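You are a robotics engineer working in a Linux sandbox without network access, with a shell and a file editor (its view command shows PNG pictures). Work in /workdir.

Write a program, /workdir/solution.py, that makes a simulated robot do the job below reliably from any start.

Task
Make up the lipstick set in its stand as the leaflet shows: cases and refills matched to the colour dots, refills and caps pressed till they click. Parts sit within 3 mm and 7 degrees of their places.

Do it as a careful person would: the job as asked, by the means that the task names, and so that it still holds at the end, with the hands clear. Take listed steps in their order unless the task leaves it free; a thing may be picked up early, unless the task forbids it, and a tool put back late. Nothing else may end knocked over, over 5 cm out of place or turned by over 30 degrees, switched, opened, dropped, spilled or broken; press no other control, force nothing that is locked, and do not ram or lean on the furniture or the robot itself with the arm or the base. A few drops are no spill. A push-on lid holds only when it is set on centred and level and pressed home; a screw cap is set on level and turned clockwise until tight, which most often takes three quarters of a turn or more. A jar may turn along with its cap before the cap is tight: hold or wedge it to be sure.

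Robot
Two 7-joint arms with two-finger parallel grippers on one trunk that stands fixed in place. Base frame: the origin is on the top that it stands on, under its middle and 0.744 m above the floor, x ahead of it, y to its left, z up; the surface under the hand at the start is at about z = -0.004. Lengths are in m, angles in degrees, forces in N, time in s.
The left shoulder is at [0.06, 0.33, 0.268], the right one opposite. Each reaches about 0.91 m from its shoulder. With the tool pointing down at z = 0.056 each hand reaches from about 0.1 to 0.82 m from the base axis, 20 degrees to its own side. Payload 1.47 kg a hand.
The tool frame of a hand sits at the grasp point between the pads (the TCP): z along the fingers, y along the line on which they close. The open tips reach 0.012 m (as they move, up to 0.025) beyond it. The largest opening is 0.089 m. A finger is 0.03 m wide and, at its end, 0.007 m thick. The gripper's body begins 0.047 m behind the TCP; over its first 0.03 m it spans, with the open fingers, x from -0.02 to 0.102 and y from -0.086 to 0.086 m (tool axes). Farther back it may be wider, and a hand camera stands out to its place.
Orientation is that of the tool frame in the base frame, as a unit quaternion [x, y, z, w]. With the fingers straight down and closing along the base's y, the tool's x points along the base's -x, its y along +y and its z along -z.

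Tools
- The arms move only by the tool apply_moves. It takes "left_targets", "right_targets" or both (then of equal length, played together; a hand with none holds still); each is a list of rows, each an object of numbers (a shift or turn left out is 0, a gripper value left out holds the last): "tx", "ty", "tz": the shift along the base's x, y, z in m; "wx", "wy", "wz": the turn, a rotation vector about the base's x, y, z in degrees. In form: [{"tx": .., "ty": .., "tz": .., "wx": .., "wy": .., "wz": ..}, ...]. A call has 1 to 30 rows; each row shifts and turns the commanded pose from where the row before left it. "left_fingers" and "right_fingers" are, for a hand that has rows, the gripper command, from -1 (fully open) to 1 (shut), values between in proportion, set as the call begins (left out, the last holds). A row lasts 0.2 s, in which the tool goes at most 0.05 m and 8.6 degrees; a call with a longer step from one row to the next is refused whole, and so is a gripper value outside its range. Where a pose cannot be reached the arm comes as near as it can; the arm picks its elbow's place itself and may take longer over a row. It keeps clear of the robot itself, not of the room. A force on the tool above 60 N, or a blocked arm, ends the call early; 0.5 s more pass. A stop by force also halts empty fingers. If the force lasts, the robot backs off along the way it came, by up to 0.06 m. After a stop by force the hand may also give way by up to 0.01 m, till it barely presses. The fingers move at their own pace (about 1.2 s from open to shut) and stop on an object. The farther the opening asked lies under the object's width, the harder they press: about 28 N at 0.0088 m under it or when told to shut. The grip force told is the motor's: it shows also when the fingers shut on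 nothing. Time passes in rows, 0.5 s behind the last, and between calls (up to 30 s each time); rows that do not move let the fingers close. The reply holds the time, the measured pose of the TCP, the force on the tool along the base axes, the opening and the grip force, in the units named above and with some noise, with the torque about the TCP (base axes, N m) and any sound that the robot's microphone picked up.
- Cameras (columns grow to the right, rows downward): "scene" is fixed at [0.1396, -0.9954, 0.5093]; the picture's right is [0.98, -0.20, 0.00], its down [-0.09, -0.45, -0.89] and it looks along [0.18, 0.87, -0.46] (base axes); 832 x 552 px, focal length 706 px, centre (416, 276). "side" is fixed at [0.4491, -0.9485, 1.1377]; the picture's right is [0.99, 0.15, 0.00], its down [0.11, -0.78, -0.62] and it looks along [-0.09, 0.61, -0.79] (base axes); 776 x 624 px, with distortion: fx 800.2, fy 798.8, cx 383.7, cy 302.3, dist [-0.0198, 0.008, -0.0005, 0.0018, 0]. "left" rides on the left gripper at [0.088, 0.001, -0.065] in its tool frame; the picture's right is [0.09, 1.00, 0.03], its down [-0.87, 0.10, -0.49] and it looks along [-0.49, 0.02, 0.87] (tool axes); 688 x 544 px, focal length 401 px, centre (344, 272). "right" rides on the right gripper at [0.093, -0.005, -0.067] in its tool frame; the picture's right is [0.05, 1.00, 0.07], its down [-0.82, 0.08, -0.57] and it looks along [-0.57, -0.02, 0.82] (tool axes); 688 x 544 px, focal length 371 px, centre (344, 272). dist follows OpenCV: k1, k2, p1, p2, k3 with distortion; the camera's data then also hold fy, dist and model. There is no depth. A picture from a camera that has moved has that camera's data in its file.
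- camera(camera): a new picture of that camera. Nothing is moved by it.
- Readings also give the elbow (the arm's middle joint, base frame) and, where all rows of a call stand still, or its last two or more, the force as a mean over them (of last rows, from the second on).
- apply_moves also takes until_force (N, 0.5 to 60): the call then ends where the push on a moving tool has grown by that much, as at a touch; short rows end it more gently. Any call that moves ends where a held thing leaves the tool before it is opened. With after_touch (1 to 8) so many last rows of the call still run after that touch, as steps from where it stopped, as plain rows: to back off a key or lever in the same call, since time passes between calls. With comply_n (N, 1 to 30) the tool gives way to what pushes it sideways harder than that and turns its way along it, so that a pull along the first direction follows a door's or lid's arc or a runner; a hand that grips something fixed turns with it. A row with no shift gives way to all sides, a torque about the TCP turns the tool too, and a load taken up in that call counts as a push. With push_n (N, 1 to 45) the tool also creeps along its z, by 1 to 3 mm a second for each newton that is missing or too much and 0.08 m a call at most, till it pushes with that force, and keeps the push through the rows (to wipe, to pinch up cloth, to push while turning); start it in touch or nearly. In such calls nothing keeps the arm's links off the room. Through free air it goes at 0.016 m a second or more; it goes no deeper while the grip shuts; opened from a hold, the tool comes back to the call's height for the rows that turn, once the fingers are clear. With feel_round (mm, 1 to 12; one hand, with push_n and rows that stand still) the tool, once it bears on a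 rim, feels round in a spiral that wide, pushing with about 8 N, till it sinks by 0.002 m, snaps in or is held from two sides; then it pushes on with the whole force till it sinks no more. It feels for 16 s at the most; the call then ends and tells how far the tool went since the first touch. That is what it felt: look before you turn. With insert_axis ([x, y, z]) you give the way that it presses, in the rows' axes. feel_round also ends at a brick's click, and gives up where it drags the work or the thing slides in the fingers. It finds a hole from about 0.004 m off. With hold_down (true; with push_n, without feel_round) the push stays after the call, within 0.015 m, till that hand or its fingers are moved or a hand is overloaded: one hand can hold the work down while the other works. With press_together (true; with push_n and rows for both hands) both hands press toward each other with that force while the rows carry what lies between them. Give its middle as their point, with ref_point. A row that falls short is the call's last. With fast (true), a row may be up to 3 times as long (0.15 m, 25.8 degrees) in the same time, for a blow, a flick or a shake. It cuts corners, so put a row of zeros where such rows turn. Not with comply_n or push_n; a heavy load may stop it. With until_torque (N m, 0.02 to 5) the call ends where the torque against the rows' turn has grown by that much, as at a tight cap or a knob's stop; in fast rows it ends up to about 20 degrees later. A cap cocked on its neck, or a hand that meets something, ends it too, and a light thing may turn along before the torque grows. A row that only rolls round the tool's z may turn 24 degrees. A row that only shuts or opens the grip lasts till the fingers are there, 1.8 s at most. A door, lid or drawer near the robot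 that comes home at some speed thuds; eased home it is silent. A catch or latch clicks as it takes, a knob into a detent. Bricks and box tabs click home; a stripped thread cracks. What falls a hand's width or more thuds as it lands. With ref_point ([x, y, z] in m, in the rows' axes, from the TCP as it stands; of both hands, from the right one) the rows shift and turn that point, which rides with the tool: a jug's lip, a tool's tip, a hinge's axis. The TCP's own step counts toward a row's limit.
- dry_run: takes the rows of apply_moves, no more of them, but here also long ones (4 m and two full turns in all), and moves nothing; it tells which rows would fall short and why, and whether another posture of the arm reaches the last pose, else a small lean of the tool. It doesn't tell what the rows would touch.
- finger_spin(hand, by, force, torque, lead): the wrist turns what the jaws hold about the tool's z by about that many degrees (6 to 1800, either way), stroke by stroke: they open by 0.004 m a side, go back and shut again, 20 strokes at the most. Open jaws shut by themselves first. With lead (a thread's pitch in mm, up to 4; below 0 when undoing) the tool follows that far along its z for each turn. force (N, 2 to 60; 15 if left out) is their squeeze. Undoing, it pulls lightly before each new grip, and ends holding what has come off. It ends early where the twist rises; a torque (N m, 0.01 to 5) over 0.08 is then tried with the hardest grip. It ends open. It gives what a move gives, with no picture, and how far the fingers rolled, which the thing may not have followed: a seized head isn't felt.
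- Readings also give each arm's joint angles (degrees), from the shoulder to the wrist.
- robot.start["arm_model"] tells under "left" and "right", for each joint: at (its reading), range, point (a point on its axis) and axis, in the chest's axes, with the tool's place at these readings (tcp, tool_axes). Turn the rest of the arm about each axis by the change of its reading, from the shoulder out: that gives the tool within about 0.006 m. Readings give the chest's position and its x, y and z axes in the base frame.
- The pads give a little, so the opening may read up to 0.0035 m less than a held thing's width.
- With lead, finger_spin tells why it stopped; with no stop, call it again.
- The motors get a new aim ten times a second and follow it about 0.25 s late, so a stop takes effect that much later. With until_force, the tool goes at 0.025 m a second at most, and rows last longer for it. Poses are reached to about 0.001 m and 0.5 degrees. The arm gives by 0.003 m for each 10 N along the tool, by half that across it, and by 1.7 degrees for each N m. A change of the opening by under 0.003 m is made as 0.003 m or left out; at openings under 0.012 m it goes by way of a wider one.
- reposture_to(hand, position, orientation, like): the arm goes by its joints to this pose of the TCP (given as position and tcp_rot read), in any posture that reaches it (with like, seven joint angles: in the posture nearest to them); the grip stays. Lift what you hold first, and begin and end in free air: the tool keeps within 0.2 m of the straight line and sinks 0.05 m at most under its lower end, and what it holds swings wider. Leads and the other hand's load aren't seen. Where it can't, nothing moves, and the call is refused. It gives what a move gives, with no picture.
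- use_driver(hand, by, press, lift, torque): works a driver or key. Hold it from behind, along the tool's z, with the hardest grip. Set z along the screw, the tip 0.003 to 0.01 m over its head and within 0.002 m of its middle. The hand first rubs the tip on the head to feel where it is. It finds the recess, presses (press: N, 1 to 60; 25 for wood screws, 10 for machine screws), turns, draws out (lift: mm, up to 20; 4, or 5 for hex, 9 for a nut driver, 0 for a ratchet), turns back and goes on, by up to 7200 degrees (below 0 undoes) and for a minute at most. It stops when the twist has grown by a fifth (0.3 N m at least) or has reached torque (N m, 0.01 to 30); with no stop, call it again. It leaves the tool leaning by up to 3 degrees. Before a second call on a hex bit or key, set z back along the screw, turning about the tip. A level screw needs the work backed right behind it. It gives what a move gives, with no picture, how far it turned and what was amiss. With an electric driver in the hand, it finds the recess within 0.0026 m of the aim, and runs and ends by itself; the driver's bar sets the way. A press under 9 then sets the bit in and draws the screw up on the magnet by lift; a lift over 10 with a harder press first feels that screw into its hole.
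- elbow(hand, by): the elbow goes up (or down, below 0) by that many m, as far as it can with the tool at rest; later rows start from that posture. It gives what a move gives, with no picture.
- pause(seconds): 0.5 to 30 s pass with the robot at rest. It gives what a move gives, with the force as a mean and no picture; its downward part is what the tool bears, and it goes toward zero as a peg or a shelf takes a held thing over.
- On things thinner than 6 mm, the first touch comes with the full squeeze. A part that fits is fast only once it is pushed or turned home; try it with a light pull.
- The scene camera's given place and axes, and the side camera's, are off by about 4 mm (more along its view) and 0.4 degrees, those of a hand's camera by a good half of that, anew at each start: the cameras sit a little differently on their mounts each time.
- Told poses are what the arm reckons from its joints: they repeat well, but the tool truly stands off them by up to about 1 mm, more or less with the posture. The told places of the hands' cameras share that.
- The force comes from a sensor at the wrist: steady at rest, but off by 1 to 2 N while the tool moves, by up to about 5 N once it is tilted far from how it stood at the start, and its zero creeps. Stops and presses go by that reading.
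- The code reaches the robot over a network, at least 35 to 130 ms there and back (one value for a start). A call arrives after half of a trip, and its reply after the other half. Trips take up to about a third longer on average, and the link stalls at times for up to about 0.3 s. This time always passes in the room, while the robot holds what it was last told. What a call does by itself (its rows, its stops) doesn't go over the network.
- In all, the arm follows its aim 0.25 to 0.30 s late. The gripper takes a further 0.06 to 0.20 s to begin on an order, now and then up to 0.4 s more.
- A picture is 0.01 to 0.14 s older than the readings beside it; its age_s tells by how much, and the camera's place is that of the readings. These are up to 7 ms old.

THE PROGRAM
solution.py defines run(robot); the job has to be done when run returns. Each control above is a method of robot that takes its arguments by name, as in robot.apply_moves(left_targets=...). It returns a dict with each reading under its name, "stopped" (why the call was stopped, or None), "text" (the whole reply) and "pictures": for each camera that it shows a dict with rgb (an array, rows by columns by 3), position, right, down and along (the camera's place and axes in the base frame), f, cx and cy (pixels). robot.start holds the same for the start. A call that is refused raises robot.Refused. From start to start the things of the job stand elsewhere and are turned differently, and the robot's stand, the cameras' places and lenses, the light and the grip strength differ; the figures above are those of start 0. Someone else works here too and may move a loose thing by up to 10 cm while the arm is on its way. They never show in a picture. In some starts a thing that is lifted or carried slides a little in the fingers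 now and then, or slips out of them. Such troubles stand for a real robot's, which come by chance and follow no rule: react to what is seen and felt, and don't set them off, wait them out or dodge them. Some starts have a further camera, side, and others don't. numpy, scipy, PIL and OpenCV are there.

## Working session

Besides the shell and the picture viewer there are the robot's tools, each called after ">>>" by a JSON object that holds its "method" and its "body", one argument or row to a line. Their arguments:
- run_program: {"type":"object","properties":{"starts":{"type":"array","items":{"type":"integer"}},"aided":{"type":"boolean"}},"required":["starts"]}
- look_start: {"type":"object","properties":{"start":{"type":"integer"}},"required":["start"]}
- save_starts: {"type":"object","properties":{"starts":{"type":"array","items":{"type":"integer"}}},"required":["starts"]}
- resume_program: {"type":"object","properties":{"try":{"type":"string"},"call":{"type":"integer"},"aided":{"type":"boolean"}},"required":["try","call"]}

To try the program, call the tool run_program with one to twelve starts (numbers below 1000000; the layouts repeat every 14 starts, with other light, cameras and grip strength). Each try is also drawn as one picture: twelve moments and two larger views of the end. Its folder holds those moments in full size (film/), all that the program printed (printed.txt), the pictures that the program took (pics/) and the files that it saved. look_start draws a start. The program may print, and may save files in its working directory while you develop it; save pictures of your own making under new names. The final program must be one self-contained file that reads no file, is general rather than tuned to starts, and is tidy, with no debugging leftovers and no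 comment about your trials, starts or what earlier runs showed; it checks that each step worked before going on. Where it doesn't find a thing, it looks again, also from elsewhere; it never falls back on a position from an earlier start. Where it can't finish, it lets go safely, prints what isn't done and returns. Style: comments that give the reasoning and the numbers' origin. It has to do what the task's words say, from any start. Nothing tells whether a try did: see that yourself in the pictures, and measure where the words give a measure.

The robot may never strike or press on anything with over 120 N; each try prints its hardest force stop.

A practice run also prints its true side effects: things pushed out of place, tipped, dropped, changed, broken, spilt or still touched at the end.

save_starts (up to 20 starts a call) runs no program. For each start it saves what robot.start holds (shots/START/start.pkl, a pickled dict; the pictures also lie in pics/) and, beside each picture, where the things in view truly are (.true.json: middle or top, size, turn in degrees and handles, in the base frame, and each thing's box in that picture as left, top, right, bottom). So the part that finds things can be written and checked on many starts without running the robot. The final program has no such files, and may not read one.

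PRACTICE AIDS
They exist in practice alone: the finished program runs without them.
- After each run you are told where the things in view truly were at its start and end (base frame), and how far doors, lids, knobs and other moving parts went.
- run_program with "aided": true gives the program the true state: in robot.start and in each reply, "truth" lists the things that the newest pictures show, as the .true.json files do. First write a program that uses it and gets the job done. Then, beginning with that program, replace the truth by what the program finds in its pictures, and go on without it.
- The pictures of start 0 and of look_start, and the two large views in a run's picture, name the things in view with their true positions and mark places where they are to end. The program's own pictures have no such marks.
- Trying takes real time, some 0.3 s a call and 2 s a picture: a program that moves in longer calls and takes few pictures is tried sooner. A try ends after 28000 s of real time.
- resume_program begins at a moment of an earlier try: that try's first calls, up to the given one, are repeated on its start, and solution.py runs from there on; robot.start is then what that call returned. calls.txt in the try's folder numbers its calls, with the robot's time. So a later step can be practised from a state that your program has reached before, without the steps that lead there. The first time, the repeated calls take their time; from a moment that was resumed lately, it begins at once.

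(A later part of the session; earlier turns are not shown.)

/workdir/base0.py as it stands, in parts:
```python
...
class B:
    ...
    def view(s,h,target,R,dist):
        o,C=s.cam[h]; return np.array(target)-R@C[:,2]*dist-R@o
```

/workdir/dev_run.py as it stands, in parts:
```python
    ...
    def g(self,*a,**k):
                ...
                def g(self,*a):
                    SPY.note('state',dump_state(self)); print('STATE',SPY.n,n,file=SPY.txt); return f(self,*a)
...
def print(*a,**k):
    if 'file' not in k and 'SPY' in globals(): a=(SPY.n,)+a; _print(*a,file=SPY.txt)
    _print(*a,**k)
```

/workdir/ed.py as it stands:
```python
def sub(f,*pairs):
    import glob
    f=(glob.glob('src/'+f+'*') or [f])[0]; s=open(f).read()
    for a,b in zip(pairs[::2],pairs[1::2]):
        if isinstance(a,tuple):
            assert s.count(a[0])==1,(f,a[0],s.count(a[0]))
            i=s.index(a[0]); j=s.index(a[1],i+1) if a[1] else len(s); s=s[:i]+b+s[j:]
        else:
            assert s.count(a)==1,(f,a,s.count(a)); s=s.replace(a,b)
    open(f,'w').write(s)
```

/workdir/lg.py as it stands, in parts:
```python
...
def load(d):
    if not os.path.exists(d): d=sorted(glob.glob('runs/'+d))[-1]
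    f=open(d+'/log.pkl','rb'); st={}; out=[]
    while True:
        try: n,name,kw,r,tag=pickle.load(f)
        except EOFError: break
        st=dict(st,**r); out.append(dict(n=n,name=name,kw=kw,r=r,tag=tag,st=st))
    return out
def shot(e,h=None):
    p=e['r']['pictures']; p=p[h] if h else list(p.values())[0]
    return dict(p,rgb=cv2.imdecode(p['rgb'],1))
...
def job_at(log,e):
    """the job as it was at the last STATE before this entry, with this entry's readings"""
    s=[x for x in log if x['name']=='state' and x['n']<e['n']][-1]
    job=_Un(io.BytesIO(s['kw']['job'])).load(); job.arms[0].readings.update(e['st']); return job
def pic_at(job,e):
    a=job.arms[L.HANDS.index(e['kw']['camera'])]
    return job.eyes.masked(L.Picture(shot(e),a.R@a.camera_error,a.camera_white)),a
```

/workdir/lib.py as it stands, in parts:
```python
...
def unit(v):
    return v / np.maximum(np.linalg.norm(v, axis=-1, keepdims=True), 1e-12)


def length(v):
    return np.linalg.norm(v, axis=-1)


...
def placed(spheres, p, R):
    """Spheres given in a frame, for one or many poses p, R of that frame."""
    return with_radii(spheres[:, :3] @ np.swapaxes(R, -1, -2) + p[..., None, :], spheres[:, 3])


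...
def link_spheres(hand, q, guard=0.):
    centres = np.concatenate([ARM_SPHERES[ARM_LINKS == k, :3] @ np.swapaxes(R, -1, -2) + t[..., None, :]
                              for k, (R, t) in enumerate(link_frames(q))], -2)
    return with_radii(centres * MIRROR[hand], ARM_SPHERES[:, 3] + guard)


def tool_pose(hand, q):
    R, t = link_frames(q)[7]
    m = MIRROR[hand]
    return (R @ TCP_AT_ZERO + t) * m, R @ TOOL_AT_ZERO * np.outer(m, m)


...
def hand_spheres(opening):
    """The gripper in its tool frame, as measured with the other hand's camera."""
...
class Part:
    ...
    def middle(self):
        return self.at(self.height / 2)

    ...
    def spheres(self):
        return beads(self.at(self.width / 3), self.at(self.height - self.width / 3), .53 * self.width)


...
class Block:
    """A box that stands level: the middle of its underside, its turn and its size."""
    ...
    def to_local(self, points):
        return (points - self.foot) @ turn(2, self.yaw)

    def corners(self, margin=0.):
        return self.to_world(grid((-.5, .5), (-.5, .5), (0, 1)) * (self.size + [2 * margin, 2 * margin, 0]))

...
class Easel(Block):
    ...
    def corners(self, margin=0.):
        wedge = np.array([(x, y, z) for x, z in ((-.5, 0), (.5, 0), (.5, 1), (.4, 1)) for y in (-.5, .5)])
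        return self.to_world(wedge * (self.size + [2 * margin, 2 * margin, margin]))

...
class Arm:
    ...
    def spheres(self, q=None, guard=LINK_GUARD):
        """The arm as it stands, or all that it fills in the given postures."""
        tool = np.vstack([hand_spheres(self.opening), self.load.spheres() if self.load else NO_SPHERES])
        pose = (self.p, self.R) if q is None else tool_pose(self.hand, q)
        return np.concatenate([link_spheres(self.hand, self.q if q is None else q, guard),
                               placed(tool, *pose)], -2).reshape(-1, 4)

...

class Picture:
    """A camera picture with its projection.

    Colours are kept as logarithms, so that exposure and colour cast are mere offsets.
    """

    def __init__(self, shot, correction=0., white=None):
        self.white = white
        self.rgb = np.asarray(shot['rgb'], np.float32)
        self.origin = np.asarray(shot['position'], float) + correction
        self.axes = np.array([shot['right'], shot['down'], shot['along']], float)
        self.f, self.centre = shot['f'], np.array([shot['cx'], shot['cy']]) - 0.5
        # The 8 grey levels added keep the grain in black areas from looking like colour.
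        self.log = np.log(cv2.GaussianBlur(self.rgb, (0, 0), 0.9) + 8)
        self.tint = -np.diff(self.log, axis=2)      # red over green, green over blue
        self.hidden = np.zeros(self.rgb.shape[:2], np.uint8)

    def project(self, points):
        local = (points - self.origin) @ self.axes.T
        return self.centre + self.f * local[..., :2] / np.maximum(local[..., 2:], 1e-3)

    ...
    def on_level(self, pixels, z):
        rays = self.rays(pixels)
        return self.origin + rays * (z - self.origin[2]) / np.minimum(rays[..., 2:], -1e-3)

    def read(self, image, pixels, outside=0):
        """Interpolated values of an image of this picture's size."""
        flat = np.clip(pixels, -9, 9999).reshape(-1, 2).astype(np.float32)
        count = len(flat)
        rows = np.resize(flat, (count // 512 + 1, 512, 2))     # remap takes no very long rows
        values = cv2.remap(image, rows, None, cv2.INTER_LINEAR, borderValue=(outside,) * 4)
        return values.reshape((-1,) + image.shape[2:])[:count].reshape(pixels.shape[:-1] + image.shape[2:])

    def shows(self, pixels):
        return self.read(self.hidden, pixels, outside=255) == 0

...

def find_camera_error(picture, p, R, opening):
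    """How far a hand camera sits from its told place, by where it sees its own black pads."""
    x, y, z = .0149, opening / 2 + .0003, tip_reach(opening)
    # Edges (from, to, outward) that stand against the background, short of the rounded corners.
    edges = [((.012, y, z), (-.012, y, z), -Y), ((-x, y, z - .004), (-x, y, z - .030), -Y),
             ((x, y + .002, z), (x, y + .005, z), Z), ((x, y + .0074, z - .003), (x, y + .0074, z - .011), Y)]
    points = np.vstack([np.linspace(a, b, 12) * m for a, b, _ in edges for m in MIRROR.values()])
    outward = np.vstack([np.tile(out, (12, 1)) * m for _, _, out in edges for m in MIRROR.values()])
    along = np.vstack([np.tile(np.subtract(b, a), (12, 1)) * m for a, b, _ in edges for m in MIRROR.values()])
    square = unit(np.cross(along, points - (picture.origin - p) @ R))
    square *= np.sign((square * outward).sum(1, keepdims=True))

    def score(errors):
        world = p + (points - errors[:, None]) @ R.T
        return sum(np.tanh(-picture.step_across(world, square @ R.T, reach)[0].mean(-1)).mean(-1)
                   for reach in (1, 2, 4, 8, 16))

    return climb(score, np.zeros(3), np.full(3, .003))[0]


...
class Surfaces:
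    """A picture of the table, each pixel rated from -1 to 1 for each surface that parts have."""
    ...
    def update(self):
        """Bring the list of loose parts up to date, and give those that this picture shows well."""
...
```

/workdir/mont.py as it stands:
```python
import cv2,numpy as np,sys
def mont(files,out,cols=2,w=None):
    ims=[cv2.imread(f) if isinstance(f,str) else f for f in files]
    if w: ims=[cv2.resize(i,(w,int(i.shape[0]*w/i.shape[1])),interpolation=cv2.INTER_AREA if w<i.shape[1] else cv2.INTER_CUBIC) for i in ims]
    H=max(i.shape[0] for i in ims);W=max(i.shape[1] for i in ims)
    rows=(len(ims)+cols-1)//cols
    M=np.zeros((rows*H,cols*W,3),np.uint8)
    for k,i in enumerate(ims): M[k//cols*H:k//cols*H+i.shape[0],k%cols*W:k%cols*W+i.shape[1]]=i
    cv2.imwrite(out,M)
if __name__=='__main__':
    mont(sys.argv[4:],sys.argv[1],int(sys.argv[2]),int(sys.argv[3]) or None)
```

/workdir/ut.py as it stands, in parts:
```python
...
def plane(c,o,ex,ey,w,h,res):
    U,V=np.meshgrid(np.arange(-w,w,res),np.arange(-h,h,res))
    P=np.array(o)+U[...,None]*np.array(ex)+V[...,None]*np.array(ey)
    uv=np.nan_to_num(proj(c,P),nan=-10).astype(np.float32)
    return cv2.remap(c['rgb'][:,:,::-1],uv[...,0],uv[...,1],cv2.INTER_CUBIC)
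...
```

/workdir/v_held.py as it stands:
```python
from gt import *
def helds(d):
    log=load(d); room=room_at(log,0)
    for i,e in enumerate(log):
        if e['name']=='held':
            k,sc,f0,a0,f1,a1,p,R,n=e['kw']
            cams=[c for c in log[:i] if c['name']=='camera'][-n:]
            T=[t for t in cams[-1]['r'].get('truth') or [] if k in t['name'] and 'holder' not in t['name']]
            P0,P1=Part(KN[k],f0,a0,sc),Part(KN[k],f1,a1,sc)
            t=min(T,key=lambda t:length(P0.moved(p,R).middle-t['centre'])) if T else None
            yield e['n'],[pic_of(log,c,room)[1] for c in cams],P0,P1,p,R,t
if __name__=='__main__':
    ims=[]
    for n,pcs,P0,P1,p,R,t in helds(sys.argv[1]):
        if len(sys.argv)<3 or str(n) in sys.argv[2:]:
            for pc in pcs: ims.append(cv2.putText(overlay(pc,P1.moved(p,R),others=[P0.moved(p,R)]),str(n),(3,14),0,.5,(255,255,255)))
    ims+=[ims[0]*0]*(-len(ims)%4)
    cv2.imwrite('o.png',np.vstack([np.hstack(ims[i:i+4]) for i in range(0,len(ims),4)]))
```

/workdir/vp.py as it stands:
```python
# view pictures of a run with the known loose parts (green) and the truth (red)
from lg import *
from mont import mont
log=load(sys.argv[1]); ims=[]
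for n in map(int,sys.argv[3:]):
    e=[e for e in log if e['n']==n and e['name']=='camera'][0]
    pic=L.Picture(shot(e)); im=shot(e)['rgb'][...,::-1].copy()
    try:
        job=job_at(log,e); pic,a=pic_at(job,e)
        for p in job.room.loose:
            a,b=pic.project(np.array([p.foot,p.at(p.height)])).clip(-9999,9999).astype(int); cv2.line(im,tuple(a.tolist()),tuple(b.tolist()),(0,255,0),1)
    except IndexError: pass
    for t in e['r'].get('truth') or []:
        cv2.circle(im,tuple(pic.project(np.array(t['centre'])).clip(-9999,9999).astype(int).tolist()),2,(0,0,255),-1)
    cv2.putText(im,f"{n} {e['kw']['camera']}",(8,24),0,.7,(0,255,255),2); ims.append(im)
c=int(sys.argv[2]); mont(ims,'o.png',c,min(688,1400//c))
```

View /workdir/o.png

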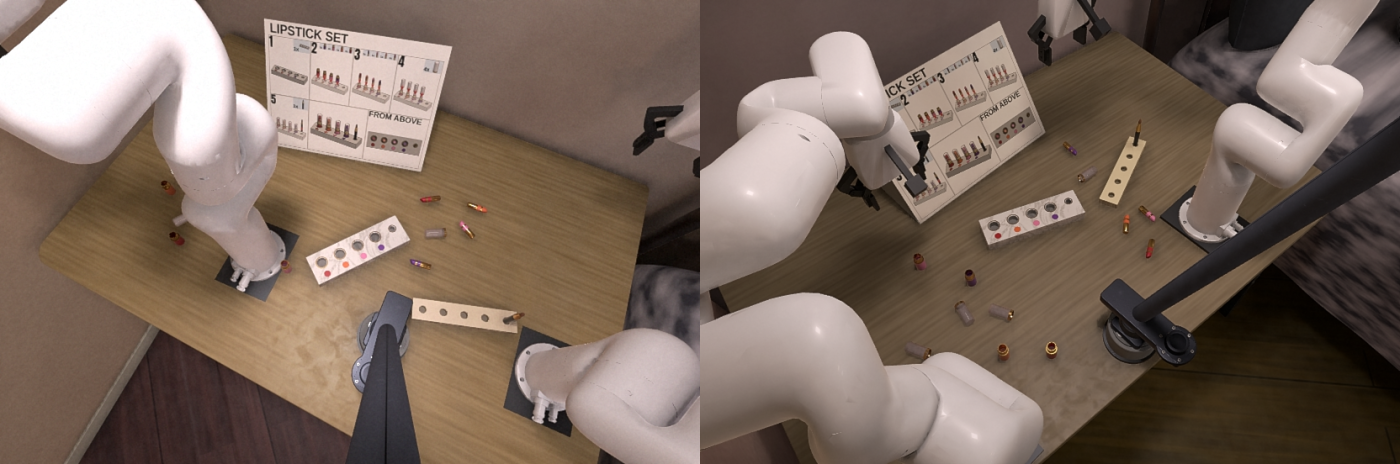

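```bash
cd /workdir && cat t_room.py; cat ut.py | head -40; cat > z.py <<'E'
from lg import *
for r in sorted(glob.glob('runs/03[56]_*')):
    log=load(r); s=[e for e in log if e['name']=='state'][0]['kw']['blocks']
    t=L.Block(*s[0]); c=t.to_local(np.zeros(3))
    print(r,'yaw',round(t.yaw/L.DEG,1),'far,left',(t.size/2-c)[:2].round(3),'near,right',(-t.size/2-c)[:2].round(3),'level',t.foot[2].round(4),'easel',s[1][0][:2].round(3),round(s[1][1]/L.DEG), 'scene',log[0]['r']['pictures']['scene']['position'])
E
python z.py
```

```text
from ut import *
import lib as L,time,sys,os
out={}
for s in sorted(map(int,os.listdir('shots')),key=lambda s:(s%14,s)):
    st=start(s); pics=[]
    sp=np.vstack([L.MAST_SPHERES]+[L.Arm(None,h,st,None).spheres() for h in L.HANDS])
    for c in ('scene','left','right'):
        P=L.Picture(st['pictures'][c]); P.hide_spheres(sp); pics.append(P)
    E=L.find_easel(pics)
    for P in pics: P.hide(E.corners(.02))
    T=L.find_table(pics,E)
    out[s]=(T.foot,T.yaw)
    print(s,round(np.degrees(T.yaw),1),(T.foot@L.turn(2,T.yaw)+T.size/2).round(3)[:2],end='\n' if s>=14 else ' | ')
pickle.dump(out,open('tables.pkl','wb'))
import json,glob,pickle,numpy as np,cv2
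from mont import mont
def truth(s):
    T={}
    for f in glob.glob(f'shots/{s}/pics/*.true.json'):
        for t in json.load(open(f))['things']:
            T[(t['name'],tuple(t['centre']))]=t
    return [T[k] for k in sorted(T)]
def start(s): return pickle.load(open(f'shots/{s}/start.pkl','rb'))
def proj(c,P):
    d=(P-c['position'])@np.array([c['right'],c['down'],c['along']]).T
    z=np.where(d[...,2]>1e-3,d[...,2],np.nan)
    return np.stack([c['cx']+c['f']*d[...,0]/z,c['cy']+c['f']*d[...,1]/z],-1)
def pk(f,h=None):
    r=pickle.load(open(f,'rb'))['pictures']; return r[h] if h else list(r.values())[0]
def plane(c,o,ex,ey,w,h,res):
    U,V=np.meshgrid(np.arange(-w,w,res),np.arange(-h,h,res))
    P=np.array(o)+U[...,None]*np.array(ex)+V[...,None]*np.array(ey)
    uv=np.nan_to_num(proj(c,P),nan=-10).astype(np.float32)
    return cv2.remap(c['rgb'][:,:,::-1],uv[...,0],uv[...,1],cv2.INTER_CUBIC)
def grid(im,res,step,w,h):
    im=im.copy()
    for k in range(-50,51):
        x=int(round((k*step+w)/res)); y=int(round((k*step+h)/res))
        cv2.line(im,(x,0),(x,12 if k else 30),(0,255,0),1); cv2.line(im,(0,y),(12 if k else 30,y),(0,255,0),1)
        for j in range(-50,51):
            yy=int(round((j*step+h)/res))
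            if 0<=x<im.shape[1] and 0<=yy<im.shape[0]: cv2.circle(im,(x,yy),1,(0,255,0),-1)
    return im
def u2(a): return np.array([np.cos(np.radians(a)),np.sin(np.radians(a)),0])
def gam(im,g=0.7): return (255*(im/255.)**g).astype(np.uint8)
from scipy.spatial.transform import Rotation as Rot
def pst(f,h):
    st=pickle.load(open(f,'rb'))['st']; return np.array(st[h+'_position']),Rot.from_quat(st[h+'_tcp_rot']).as_matrix()
runs/035_start0 yaw 1.5 far,left [0.725 0.445] near,right [-0.1  -0.81] level -0.0048 easel [ 0.614 -0.143] 2 scene [ 0.1396 -0.9954  0.5093]
runs/035_start1 yaw -16.5 far,left [0.71 0.88] near,right [-0.115 -0.375] level -0.0112 easel [0.644 0.119] -16 scene [ 0.4061 -0.6516  0.6133]
runs/035_start2 yaw -16.5 far,left [0.675 0.81 ] near,right [-0.15  -0.445] level -0.0051 easel [0.605 0.038] -20 scene [-0.3445 -0.2909  0.7076]
runs/035_start4 yaw -6.0 far,left [0.765 0.55 ] near,right [-0.06  -0.705] level -0.0056 easel [ 0.628 -0.169] -7 scene [-0.0166  0.4238  0.8507]
runs/036_start10 yaw -1.5 far,left [0.745 0.48 ] near,right [-0.08  -0.775] level -0.0067 easel [ 0.581 -0.2  ] -10 scene [-0.261  -0.508   0.9123]
runs/036_start11 yaw -6.0 far,left [0.77  0.745] near,right [-0.055 -0.51 ] level -0.0037 easel [0.586 0.016] -5 scene [ 0.3096 -0.6962  0.6335]
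runs/036_start12 yaw -6.0 far,left [0.76 0.6 ] near,right [-0.065 -0.655] level -0.0088 easel [ 0.588 -0.058] 2 scene [-0.1389  0.3575  0.8876]
runs/036_start13 yaw 1.5 far,left [0.76  0.535] near,right [-0.065 -0.72 ] level -0.0037 easel [ 0.535 -0.058] 0 scene [-0.5878 -1.0585  1.3446]
runs/036_start6 yaw 6.0 far,left [0.755 0.465] near,right [-0.07 -0.79] level -0.001 easel [ 0.627 -0.068] 2 scene [ 0.1118 -0.7714  0.7674]
runs/036_start7 yaw 4.5 far,left [0.725 0.45 ] near,right [-0.1   -0.805] level -0.005 easel [ 0.51  -0.106] -16 scene [-0.103  -0.0205  0.7843]
runs/036_start8 yaw -13.5 far,left [0.74 0.51] near,right [-0.085 -0.745] level -0.0056 easel [ 0.519 -0.232] 3 scene [ 0.3626 -0.8744  0.6651]
runs/036_start9 yaw -3.0 far,left [0.63  0.805] near,right [-0.195 -0.45 ] level -0.0021 easel [0.461 0.268] 11 scene [-0.1067  0.023   0.7823]
```

```bash
cd /workdir && cat > z.py <<'E'
from lg import *
ims=[]
for r,ns in (('036_start9',range(76,83)),('036_start12',(657,658,662))):
    log=load(r); s=[e for e in log if e['name']=='state'][0]['kw']['blocks']
    t=L.Block(*s[0]); c=shot(log[0],'scene'); c={k:np.array(v) for k,v in c.items()}
    res=.0028; im=plane(c,(.35,0,0),(0,-1,0),(-1,0,0),1.,.7,res)
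    px=lambda P:(int((-P[1]+1)/res),int((.35-P[0]+.7)/res))
    K=t.corners()[[0,2,6,4]]; cv2.polylines(im,[np.array([px(k) for k in K])],1,(0,255,0),1)
    for n in ns:
        e=[e for e in log if e['n']==n and 'clock' in e['r']][0]; h='right' if '9' in r[-1] else 'left'
        q=np.array(e['st'][h+'_joint angles'])*L.DEG; S=np.vstack([L.link_spheres(h,q),L.placed(L.hand_spheres(e['st'][h+'_grip_width']),*L.tool_pose(h,q))])
        loc=t.to_local(S[:,:3]); g=t.size/2-loc; i=np.argmin(g[:,0]-S[:,3]); j=np.argmin(g[:,1]-S[:,3])
        print(r,n,(q/L.DEG).round(),'far gap',(g[i,0]-S[i,3]).round(3),S[i].round(2),'left gap',(g[j,1]-S[j,3]).round(3),S[j].round(2),'target',np.round(e['kw'].get('position',[0]),2))
        if n in(76,79,82,657,662):
            for k in S: cv2.circle(im,px(k),int(k[3]/res),(0,0,255) if n in (76,657) else (255,0,0),1)
    ims.append(im)
mont(ims,'o.png',2)
E
python z.py
```

```text
036_start9 76 [-21. -12. -20. 126.  26.  49. -83.] far gap 0.073 [ 0.5  -0.57  0.41  0.03] left gap 1.002 [ 0.06 -0.25  0.39  0.04] target [ 0.42 -0.8   0.35]
036_start9 77 [-27.  -8. -17. 123.  30.  47. -83.] far gap 0.068 [ 0.5  -0.61  0.42  0.03] left gap 1.006 [ 0.08 -0.25  0.39  0.04] target [ 0.32 -0.93  0.24]
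036_start9 78 [-29.  -6. -19. 122.  31.  47. -83.] far gap 0.079 [ 0.49 -0.64  0.41  0.03] left gap 1.008 [ 0.09 -0.25  0.39  0.04] target [ 0.16 -0.85  0.15]
036_start9 79 [-34.  -1. -26. 119.  34.  48. -86.] far gap 0.131 [ 0.44 -0.73  0.38  0.03] left gap 1.015 [ 0.1  -0.27  0.27  0.05] target [ 0.11 -0.9   0.18]
036_start9 80 [-35.   2. -28. 117.  32.  49. -86.] far gap 0.144 [ 0.42 -0.76  0.37  0.03] left gap 1.016 [ 0.1  -0.27  0.27  0.05] target [ 0.16 -0.91  0.18]
036_start9 81 [-49.  11. -25. 107.  27.  53. -90.] far gap 0.213 [ 0.35 -0.84  0.34  0.03] left gap 1.028 [ 0.12 -0.28  0.27  0.05] target [ 0.1  -0.91  0.18]
036_start9 82 [-52.  12. -20. 106.  24.  43. -84.] far gap 0.195 [ 0.36 -0.87  0.36  0.03] left gap 1.03 [ 0.12 -0.28  0.27  0.05] target [ 0.13 -1.15  0.33]
036_start12 657 [  84.  -43.  -68.  162. -106.   -1. -132.] far gap 0.402 [0.36 0.11 0.24 0.01] left gap -0.022 [0.11 0.57 0.45 0.05] target [0]
036_start12 658 [  85.  -43.  -69.  162. -108.    0. -132.] far gap 0.395 [0.37 0.11 0.24 0.01] left gap -0.023 [0.11 0.57 0.45 0.05] target [0]
036_start12 662 [  86.  -44.  -69.  152. -122.  -40.  -77.] far gap 0.393 [0.36 0.28 0.4  0.04] left gap -0.025 [0.11 0.57 0.45 0.05] target [0.26 0.17 0.27]
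```

View /workdir/o.png

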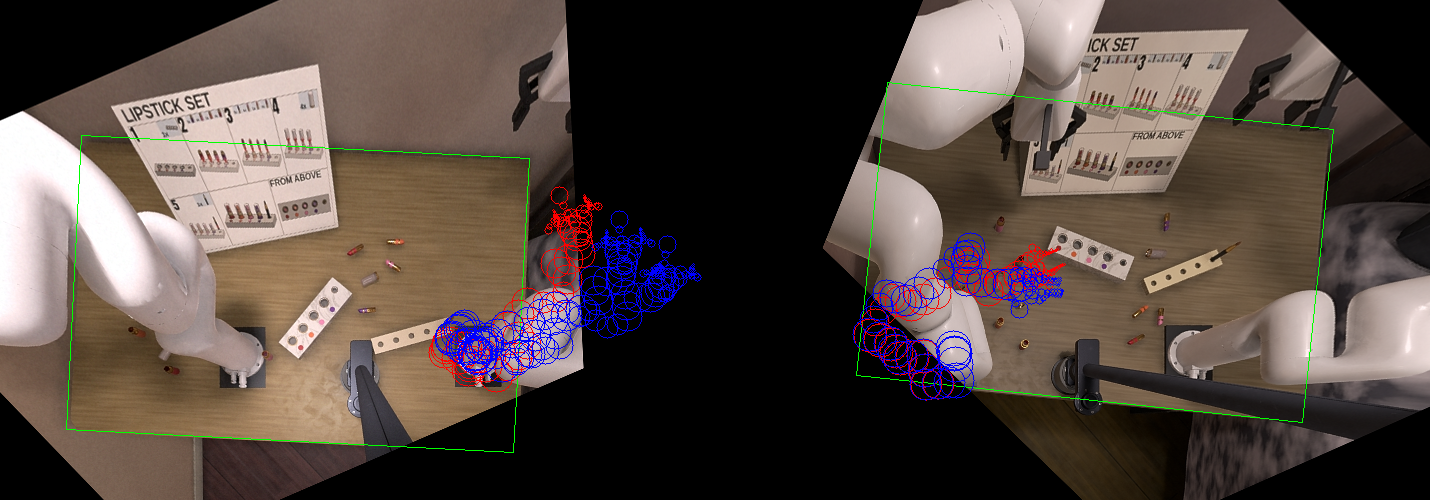

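```bash
cd /workdir; cat > z.py <<'E'
from lg import *
log=load('036_start9')
E=[e for e in log if e['name']=='camera' and 60<=e['n']<=75]
job=job_at(log,E[0])
for e in E:
    job.arms[0].readings.update(e['st']); pic,a=pic_at(job,e)
    L.Surfaces(pic,job.room).update()
    print(e['n'],a.hand,pic.on_level(pic.centre,0).round(2),[(p.middle.round(3)[:2].tolist(),round(p.axis[2])) for p in job.room.loose if p.kind is L.CASE])
E
python z.py; python vp.py 036_start12 2 655 656 667 668
```

```text
63 left [ 0.26 -0.02  0.  ] [([0.015, 0.517], 1), ([0.121, 0.613], 1), ([0.142, 0.485], 1)]
65 right [ 0.26 -0.3   0.  ] [([0.015, 0.517], 1), ([0.121, 0.613], 1), ([0.142, 0.485], 1)]
67 left [0.2 0.4 0. ] [([0.121, 0.613], 1), ([0.016, 0.516], 1), ([0.142, 0.485], 1)]
69 left [0.02 0.2  0.  ] [([0.121, 0.613], 1), ([0.016, 0.516], 1), ([0.142, 0.485], 1)]
73 left [0.52 0.58 0.  ] [([0.121, 0.613], 1), ([0.016, 0.516], 1), ([0.142, 0.485], 1)]
75 right [ 0.46 -0.36  0.  ] [([0.121, 0.613], 1), ([0.016, 0.516], 1), ([0.142, 0.485], 1)]
```

View /workdir/o.png

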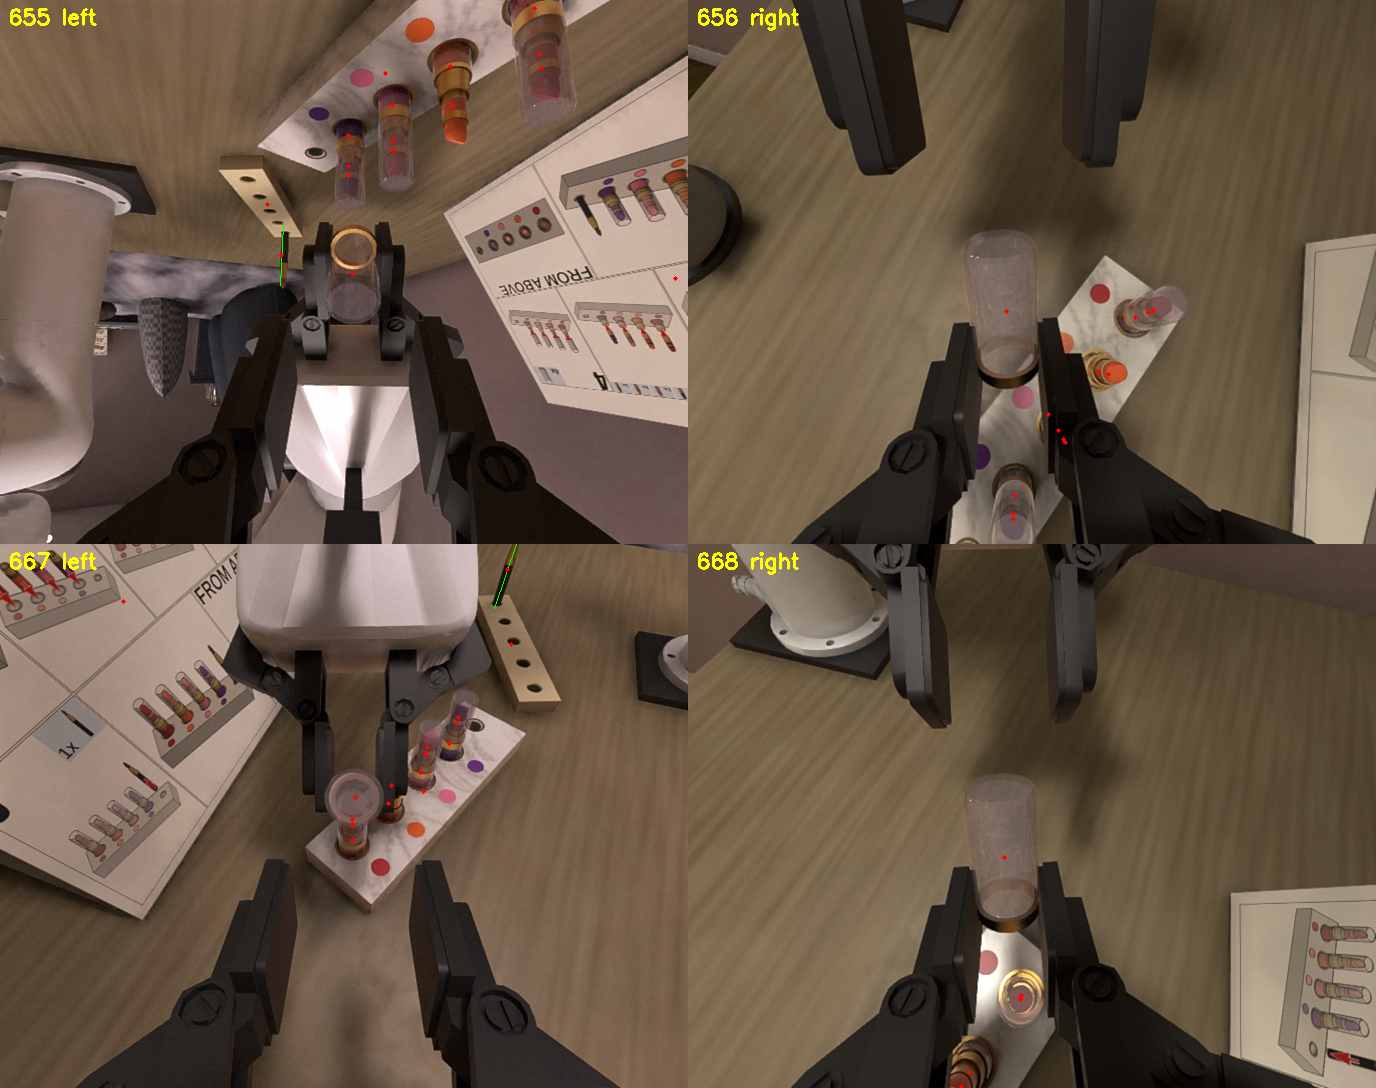

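```bash
cd /workdir && cat t_held.py; ./ov 036_start11 150 | tail -8; grep held runs/036_start11/log.txt | cut -c1-100; tail -12 runs/036_start11/log.txt | cut -c1-330; ./sl 036_start12 455 467; ./sl 036_start12 484 493; ./sl 035_start0 640 655 250; python vp.py 036_start7 2 349 381
```

```text
from v_held import *
import lib
for d,s in dirs(*sys.argv[1:]):
  for n,pcs,P0,P1,p,R,t in helds(d):
    P=lib.fit_held(pcs,P0,p,R)
    def err(P):
        W=P.moved(p,R); return ((W.middle-t['centre'])@R*1000).round(1),round(t['tilt']-np.degrees(np.arccos(abs(W.axis[2]))),1)
    print(s,n,P0.kind.name,len(pcs),'prior',*err(P0),'old',*err(P1),'new',*err(P))
[353-362] take refill [ 0.274 -0.1518 0.0028] left 1s
[387-387] sink True dz 2.7 0s
409 r F [-0.1, -1.0, 11.0] w 0.0108 ['heard: snap']
[413-421] take refill [ 0.2443 -0.2424 0.0028] left 2s
424 424 rp left [ 44. -11. -13. 151. 61. 49. -125.] [ 1. -0. 4. -0. -3. -7. 12.] stopped (left hand): the held thing left the tool; the commanded pose
424 repos l 652.8 [0 0 0] F [0.4, 0.5, -0.3] w 0.0 ['stopped (left hand): the held thing left the tool; the commanded pose is now the measured one']
[422-424] hand_over left EXC 1s
424 Setback: the refill slipped out of the left hand.
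  held case 2 change [ 1.3 -0.   0.6] 0.5 err(tool) [0.1 0.2 1.3] -0.7
  held case 2 change [ 0.8 -0.1  0.4] -0.0 err(tool) [0.7 0.6 0.8] 0.8
  held case 2 change [1.  0.2 0.6] 0.2 err(tool) [-0.1 -0.1  1.2] -0.3
  held case 2 change [1.3 0.2 0.1] 0.1 err(tool) [0.2 0.6 0.9] 1.0
  held refill 2 change [ 0.9  0.2 -0.2] 0.0 err(tool) [1.1 0.7 0.7] 0.1
  held refill 2 change [-0.7 -0.   0.8] -0.6 err(tool) [ 1.3  0.1 -0.2] -0.7
154 apply r 269.6 [0 0 0] rou=4 n=9 -> [306.  117.1  88.7] F [-0.6, -0.7, 1.0] w 0.0124 ['the right 
  held refill 2 change [ 0.1 -0.1  1. ] 0.1 err(tool) [-6.3  0.4 14. ] 22.8
  held refill 2 change [-0.2  0.1  1.6] 0.4 err(tool) [-6.4 -0.3 13.8] 21.6
  held refill 2 change [1.4 0.1 0.2] -0.2 err(tool) [2.2 1.  1.1] -0.2
  held refill 2 change [0.8 0.3 1.5] 0.6 err(tool) [ 0.2 -0.1 -1. ] 4.2
  held refill 2 change [0.3 0.  0.4] -0.2 err(tool) [0.8 0.6 1.1] -0.4
  held refill 2 change [-0.3  0.1  0.8] -0.3 err(tool) [ 1.   0.7 -0.8] -0.4
424 424 rp left [  44.  -11.  -13.  151.   61.   49. -125.] [ 1. -0.  4. -0. -3. -7. 12.] stopped (l
424 repos l 652.8 [0 0 0]  -> [305.7  21.6 142.7] F [0.4, 0.5, -0.3] w 0.0 ['stopped (left hand): th
420 apply l 641.4 [0 0 0] fin=1 -> [ 225.7 -256.8   24.3] F [0.2, 0.4, -0.3] w 0.0128 
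421 apply l 644.0 [ 0.   0.  65.6]  -> [ 225.8 -257.    89.2] F [0.0, 0.3, -0.6] w 0.0128 
[413-421] take refill [ 0.2443 -0.2424  0.0028] left 2s
STATE 421 step
422 apply r 646.1 [0 0 0] fin=0.35 -> [ 487.5 -280.4  474.5] F [-0.5, -0.2, 0.1] w 0.0288 
423 REFUSED reposture_to left [  44.  -11.  -13.  151.   61.   49. -125.] it found no way there; nothing moved
423 repos l 650.0 [0 0 0]  -> [291.3 -97.8 123.2] F [0.3, 0.2, -0.2] w 0.0128 
424 424 rp left [  44.  -11.  -13.  151.   61.   49. -125.] [ 1. -0.  4. -0. -3. -7. 12.] stopped (left hand): the held thing left the tool; the commanded pose is now the measured one
424 repos l 652.8 [0 0 0]  -> [305.7  21.6 142.7] F [0.4, 0.5, -0.3] w 0.0 ['stopped (left hand): the held thing left the tool; the commanded pose is now the measured one']
[422-424] hand_over left EXC 1s
424 Setback: the refill slipped out of the left hand.
424 end cpu 56 calls 424
455 r [-0.7 -1.8 -0.6] -> [189.9 139.1 85.9] F [0.3, 0.1, -0.5] w 0.0381 
456 r [ -0. 0.6 -44.6] for=5 -> [189.8 139.9 40.7] F [0.3, -0.1, -0.6] w 0.0381 
457 r [ 0. 0. -19.4] for=4 -> [189.8 139.7 21.4] F [0.4, -0.1, -0.5] w 0.0381 
458 r fin=1 -> [189.9 140. 21.5] F [0.6, -0.2, -0.3] w 0.0224 
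459 r [ 0. 0. 64.4] -> [190.5 140.1 85.3] F [0.5, -0.1, -0.5] w 0.0224 
[450-459] take cap [0.2109 0.1505 0.0024] right 1s
460 repos r -> [264. 112.2 135.7] F [0.2, -0.2, -0.4] w 0.0224 
461 repos r -> [305.5 -32.9 143.5] F [0.3, -0.3, -0.3] w 0.0224 
462 repos l -> [527.1 189.8 285.1] F [0.2, -1.6, 0.3] w 0.0381 
463 repos l -> [323.5 53.3 329.1] F [0.5, 0.2, -0.7] w 0.0381 
464 repos l -> [278.1 42. 196. ] F [0.4, 1.0, -0.3] w 0.0381 
466 camera left hand_over
467 camera right hand_over
 held cap 2 change [-2.3 -0.1 -1.2] -22.2 err(tool) [ 0.9 -0.2 -9.8] 22.8
[460-467] hand_over right False 1s
467 Setback: no free pose for the right arm.
484 repos l -> [355.2 -8.9 145.2] F [0.7, 0.0, -0.4] w 0.0224 
486 repos r -> [439.9 -65.5 195.8] F [0.5, -0.5, -0.2] w 0.0381 
487 camera right insert
488 camera left insert
 held cap 2 change [-1. 0.2 -0.2] -1.0 err(tool) [-8.6 0.3 -3.4] 21.0
489 l [-40.7 -8.1 -0.2] -> [314.6 -17.2 144.4] F [0.4, 0.4, -0.1] w 0.0224 
490 l [ 0.3 0.2 -50.9] for=5 -> [314.9 -16.7 94. ] F [0.5, 0.0, -0.3] w 0.0224 
491 l [ 0.1 -0.2 -20.5] for=4 -> [315.3 -16.7 74.5] F [0.6, 0.0, -0.1] w 0.0224 
492 l [ 0. 0. -20.] for=4 -> [315.1 -16.9 73.3] F [0.3, 0.0, 0.0] w 0.0224 ['stop']
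493 l [ 0. 0. 71.1] -> [314.7 -16.8 144.1] F [0.3, 0.0, -0.5] w 0.0224 
[480-493] insert left EXC 1s
493 Setback: the cap does not touch the stand where it should.
640 camera left insert
641 camera right insert
 held brush 2 change [-0.7 0.1 0. ] -0.7 err(tool) [ 0.2 -0.2 1.2] -0.9
642 r [1.2 0.7 0.2] -> [ 242.8 -226.2 153.7] F [-0.3, 0.0, 0.7] w 0.0112 
643 r [ 0. 0.1 -45.2] for=5 -> [ 242.9 -226.1 107.9] F [-0.3, 0.0, 0.8] w 0.0112 
644 r [ -0.1 -0. -19.4] for=4 -> [ 243. -226. 88.3] F [-0.4, 0.0, 0.8] w 0.0112 
645 r [ 0. 0. -29.] for=4 -> [ 242.8 -226.2 69.2] F [-0.4, -0.1, 1.7] w 0.0112 ['stop']
[645-645] sink True dz 0.9 0s
646 r fin=0.53 -> [ 242.8 -226.2 69.2] F [-0.3, 0.1, 1.0] w 0.0208 
647 r [ 0. 0. 84.5] -> [ 243. -226.2 154.2] F [-0.1, -0.1, 0.8] w 0.0208 
[632-647] insert right None 1s
647 Setback: something is in the way of the left arm.
648 repos l -> [ 426.8 -114.8 179.9] F [0.5, -0.4, 0.3] w 0.0 
649 repos r -> [ 453.1 -262.3 283.4] F [-0.2, 0.1, 0.5] w 0.0208 
650 repos r -> [ 462.1 -484.1 190. ] F [-0.2, 0.2, 1.1] w 0.0208 
651 repos r -> [ 351.6 -175.3 335. ] F [-0.2, 0.0, 0.9] w 0.0208 
651 Setback: something is in the way of the left arm.
651 The set is complete.
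651 end cpu 113 calls 651
```

View /workdir/o.png

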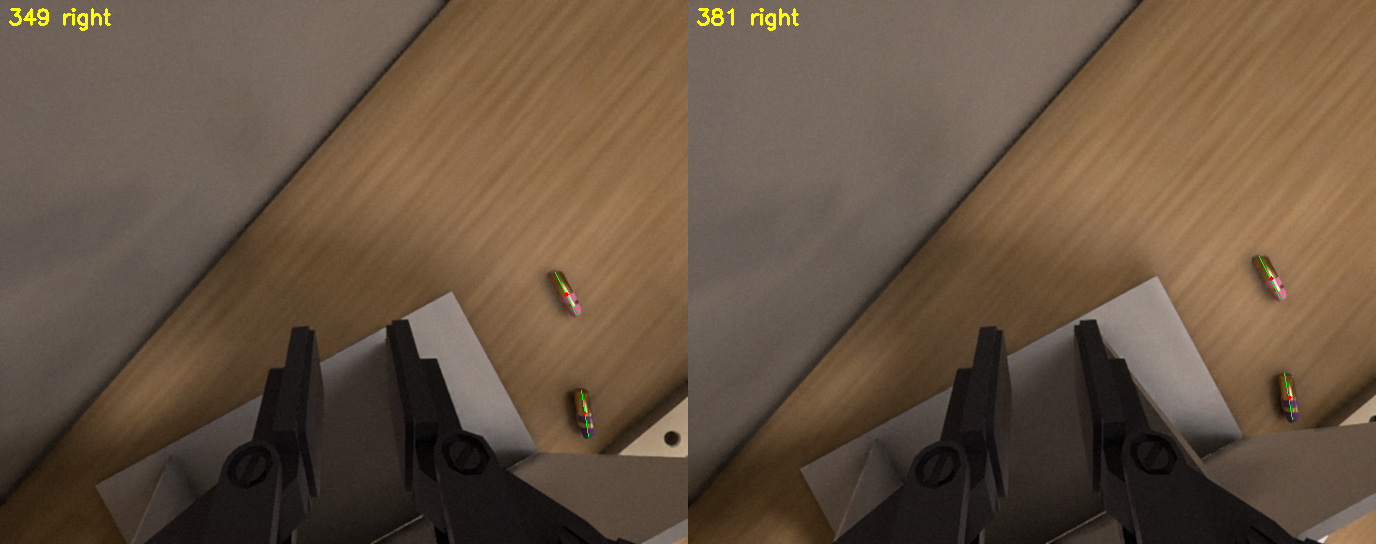

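```bash
cd /workdir && cp -r src src_bak1 && cat v_held.py && python - <<'E'
import ed
ed.sub('e_',
"class Picture:\n", "FAR = 9.\n\n\nclass Picture:\n",
"        self.hidden = np.zeros(self.rgb.shape[:2], np.uint8)\n",
"        self.cover = np.full(self.rgb.shape[:2], FAR, np.float32)   # distance of known bodies\n\n    hidden = property(lambda self: self.cover < FAR)\n",
("    def shows(self, pixels):","def find_camera_error"),
'''    def shows(self, points, pixels=None):
        """Whether points are in the picture with no known body in front of them."""
        return self.read(self.cover, (self.project(points) if pixels is None else pixels).round()) > length(points - self.origin)

    def region(self, corners):
        """The pixels covered by the convex body with these corners."""
        mask = np.zeros(self.cover.shape, np.uint8)
        corners = corners[(corners - self.origin) @ self.axes[2] > .01]
        if len(corners) > 2:
            cv2.fillConvexPoly(mask, cv2.convexHull(np.clip(self.project(corners), -2e4, 2e4).round().astype(np.int32)), 1)
        return mask.view(bool)

    def hide(self, corners, distance=0.):
        region = self.region(corners)
        self.cover[region] = np.minimum(self.cover[region], distance)

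    def hide_spheres(self, spheres):
        ring = np.linspace(0, 2 * np.pi, 12, endpoint=False)[:, None]
        for centre, radius in zip(spheres[:, :3], spheres[:, 3]):
            ray = centre - self.origin
            if ray @ self.axes[2] > .3 * length(ray) > .4 * radius:
                a = unit(np.cross(ray, self.axes[0]))
                b = unit(np.cross(ray, a))
                self.hide(centre + (1.1 * radius + .001) * (np.cos(ring) * a + np.sin(ring) * b), length(ray) - radius)

    def without(self, parts):
        """A copy in which these parts hide what is behind them too."""
        other = copy.copy(self)
        other.cover = self.cover.copy()
        for part in parts:
            other.hide_spheres(part.spheres())
        return other

    def step_across(self, points, outward, reach=2.5):
        """Colour just inside an edge less that just outside, and where that can be seen."""
        pixels = self.project(points)
        step = reach * unit(self.project(points + 1e-4 * outward) - pixels)
        change = self.read(self.log, pixels - step) - self.read(self.log, pixels + step)
        return change, self.shows(points, pixels - step) & self.shows(points, pixels + step)


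''')
E
grep -n "shows(\|hidden\|\.hide(" src/*.py
```

```text
from gt import *
def helds(d):
    log=load(d); room=room_at(log,0)
    for i,e in enumerate(log):
        if e['name']=='held':
            k,sc,f0,a0,f1,a1,p,R,n=e['kw']
            cams=[c for c in log[:i] if c['name']=='camera'][-n:]
            T=[t for t in cams[-1]['r'].get('truth') or [] if k in t['name'] and 'holder' not in t['name']]
            P0,P1=Part(KN[k],f0,a0,sc),Part(KN[k],f1,a1,sc)
            t=min(T,key=lambda t:length(P0.moved(p,R).middle-t['centre'])) if T else None
            yield e['n'],[pic_of(log,c,room)[1] for c in cams],P0,P1,p,R,t
if __name__=='__main__':
    ims=[]
    for n,pcs,P0,P1,p,R,t in helds(sys.argv[1]):
        if len(sys.argv)<3 or str(n) in sys.argv[2:]:
            for pc in pcs: ims.append(cv2.putText(overlay(pc,P1.moved(p,R),others=[P0.moved(p,R)]),str(n),(3,14),0,.5,(255,255,255)))
    ims+=[ims[0]*0]*(-len(ims)%4)
    cv2.imwrite('o.png',np.vstack([np.hstack(ims[i:i+4]) for i in range(0,len(ims),4)]))
src/e_picture.py:23:    hidden = property(lambda self: self.cover < FAR)
src/e_picture.py:45:    def shows(self, points, pixels=None):
src/e_picture.py:68:                self.hide(centre + (1.1 * radius + .001) * (np.cos(ring) * a + np.sin(ring) * b), length(ray) - radius)
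src/e_picture.py:83:        return change, self.shows(points, pixels - step) & self.shows(points, pixels + step)
src/e_picture.py:155:            total += ((lighter - .05) * (picture.shows(inside) & picture.shows(outside))).sum(1)
src/f1_stand.py:53:        peaks = (dip == ndimage.maximum_filter(dip, 9)) & (dip > .1) & picture.shows(pixels)
src/f1_stand.py:80:    weights = [p.shows(pixels) * np.where(p.read(p.rgb, pixels).max(-1) < 250, 1, .02) for p, pixels in views]
src/f1_stand.py:88:                      * p.shows(p.project(dots)).all(1, keepdims=True) for p in pictures])
src/f2_parts.py:6:def bare_table(look, hidden, window):
src/f2_parts.py:8:    small, hidden = look[4::8, 4::8], hidden[4::8, 4::8]
src/f2_parts.py:10:    padded = np.pad(np.where(hidden[..., None], np.inf, small), [(reach[-1],) * 2] * 2 + [(0, 0)], constant_values=np.inf)
src/f2_parts.py:59:    return picture.read(picture.tint, pixels)[picture.shows(pixels)] - picture.white
src/f2_parts.py:102:                picture.hide(block.corners(.002))
src/f2_parts.py:108:        on_holder = picture.region(room.holder.corners(.002) if room.holder else NO_SPHERES[:, :3]) & (picture.hidden == 0)
src/f2_parts.py:109:        table = bare_table(look, on_holder | (picture.hidden > 0), .09 / self.pixel)
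src/f2_parts.py:166:            rating, shown = picture.read(self.maps[surface], pixels), picture.shows(pixels)
src/f2_parts.py:171:        match = total / weights - .6 * np.where(picture.shows(halo), picture.read(self.maps['any'], halo).clip(0), .6).mean(1)
src/f2_parts.py:217:        gold = cv2.GaussianBlur(self.maps['gold'].clip(0) * (picture.hidden == 0), (0, 0), .004 / self.pixel)
src/g_eyes.py:15:                picture.hide(arm.p + pad_corners(arm.opening) * [1, side, 1] @ arm.R.T)
src/g_eyes.py:26:            picture.hide(self.room.easel.corners(.02))
src/g_eyes.py:81:                seen = ndimage.binary_erosion(picture.shows(picture.project(cells)), border_value=1)
```

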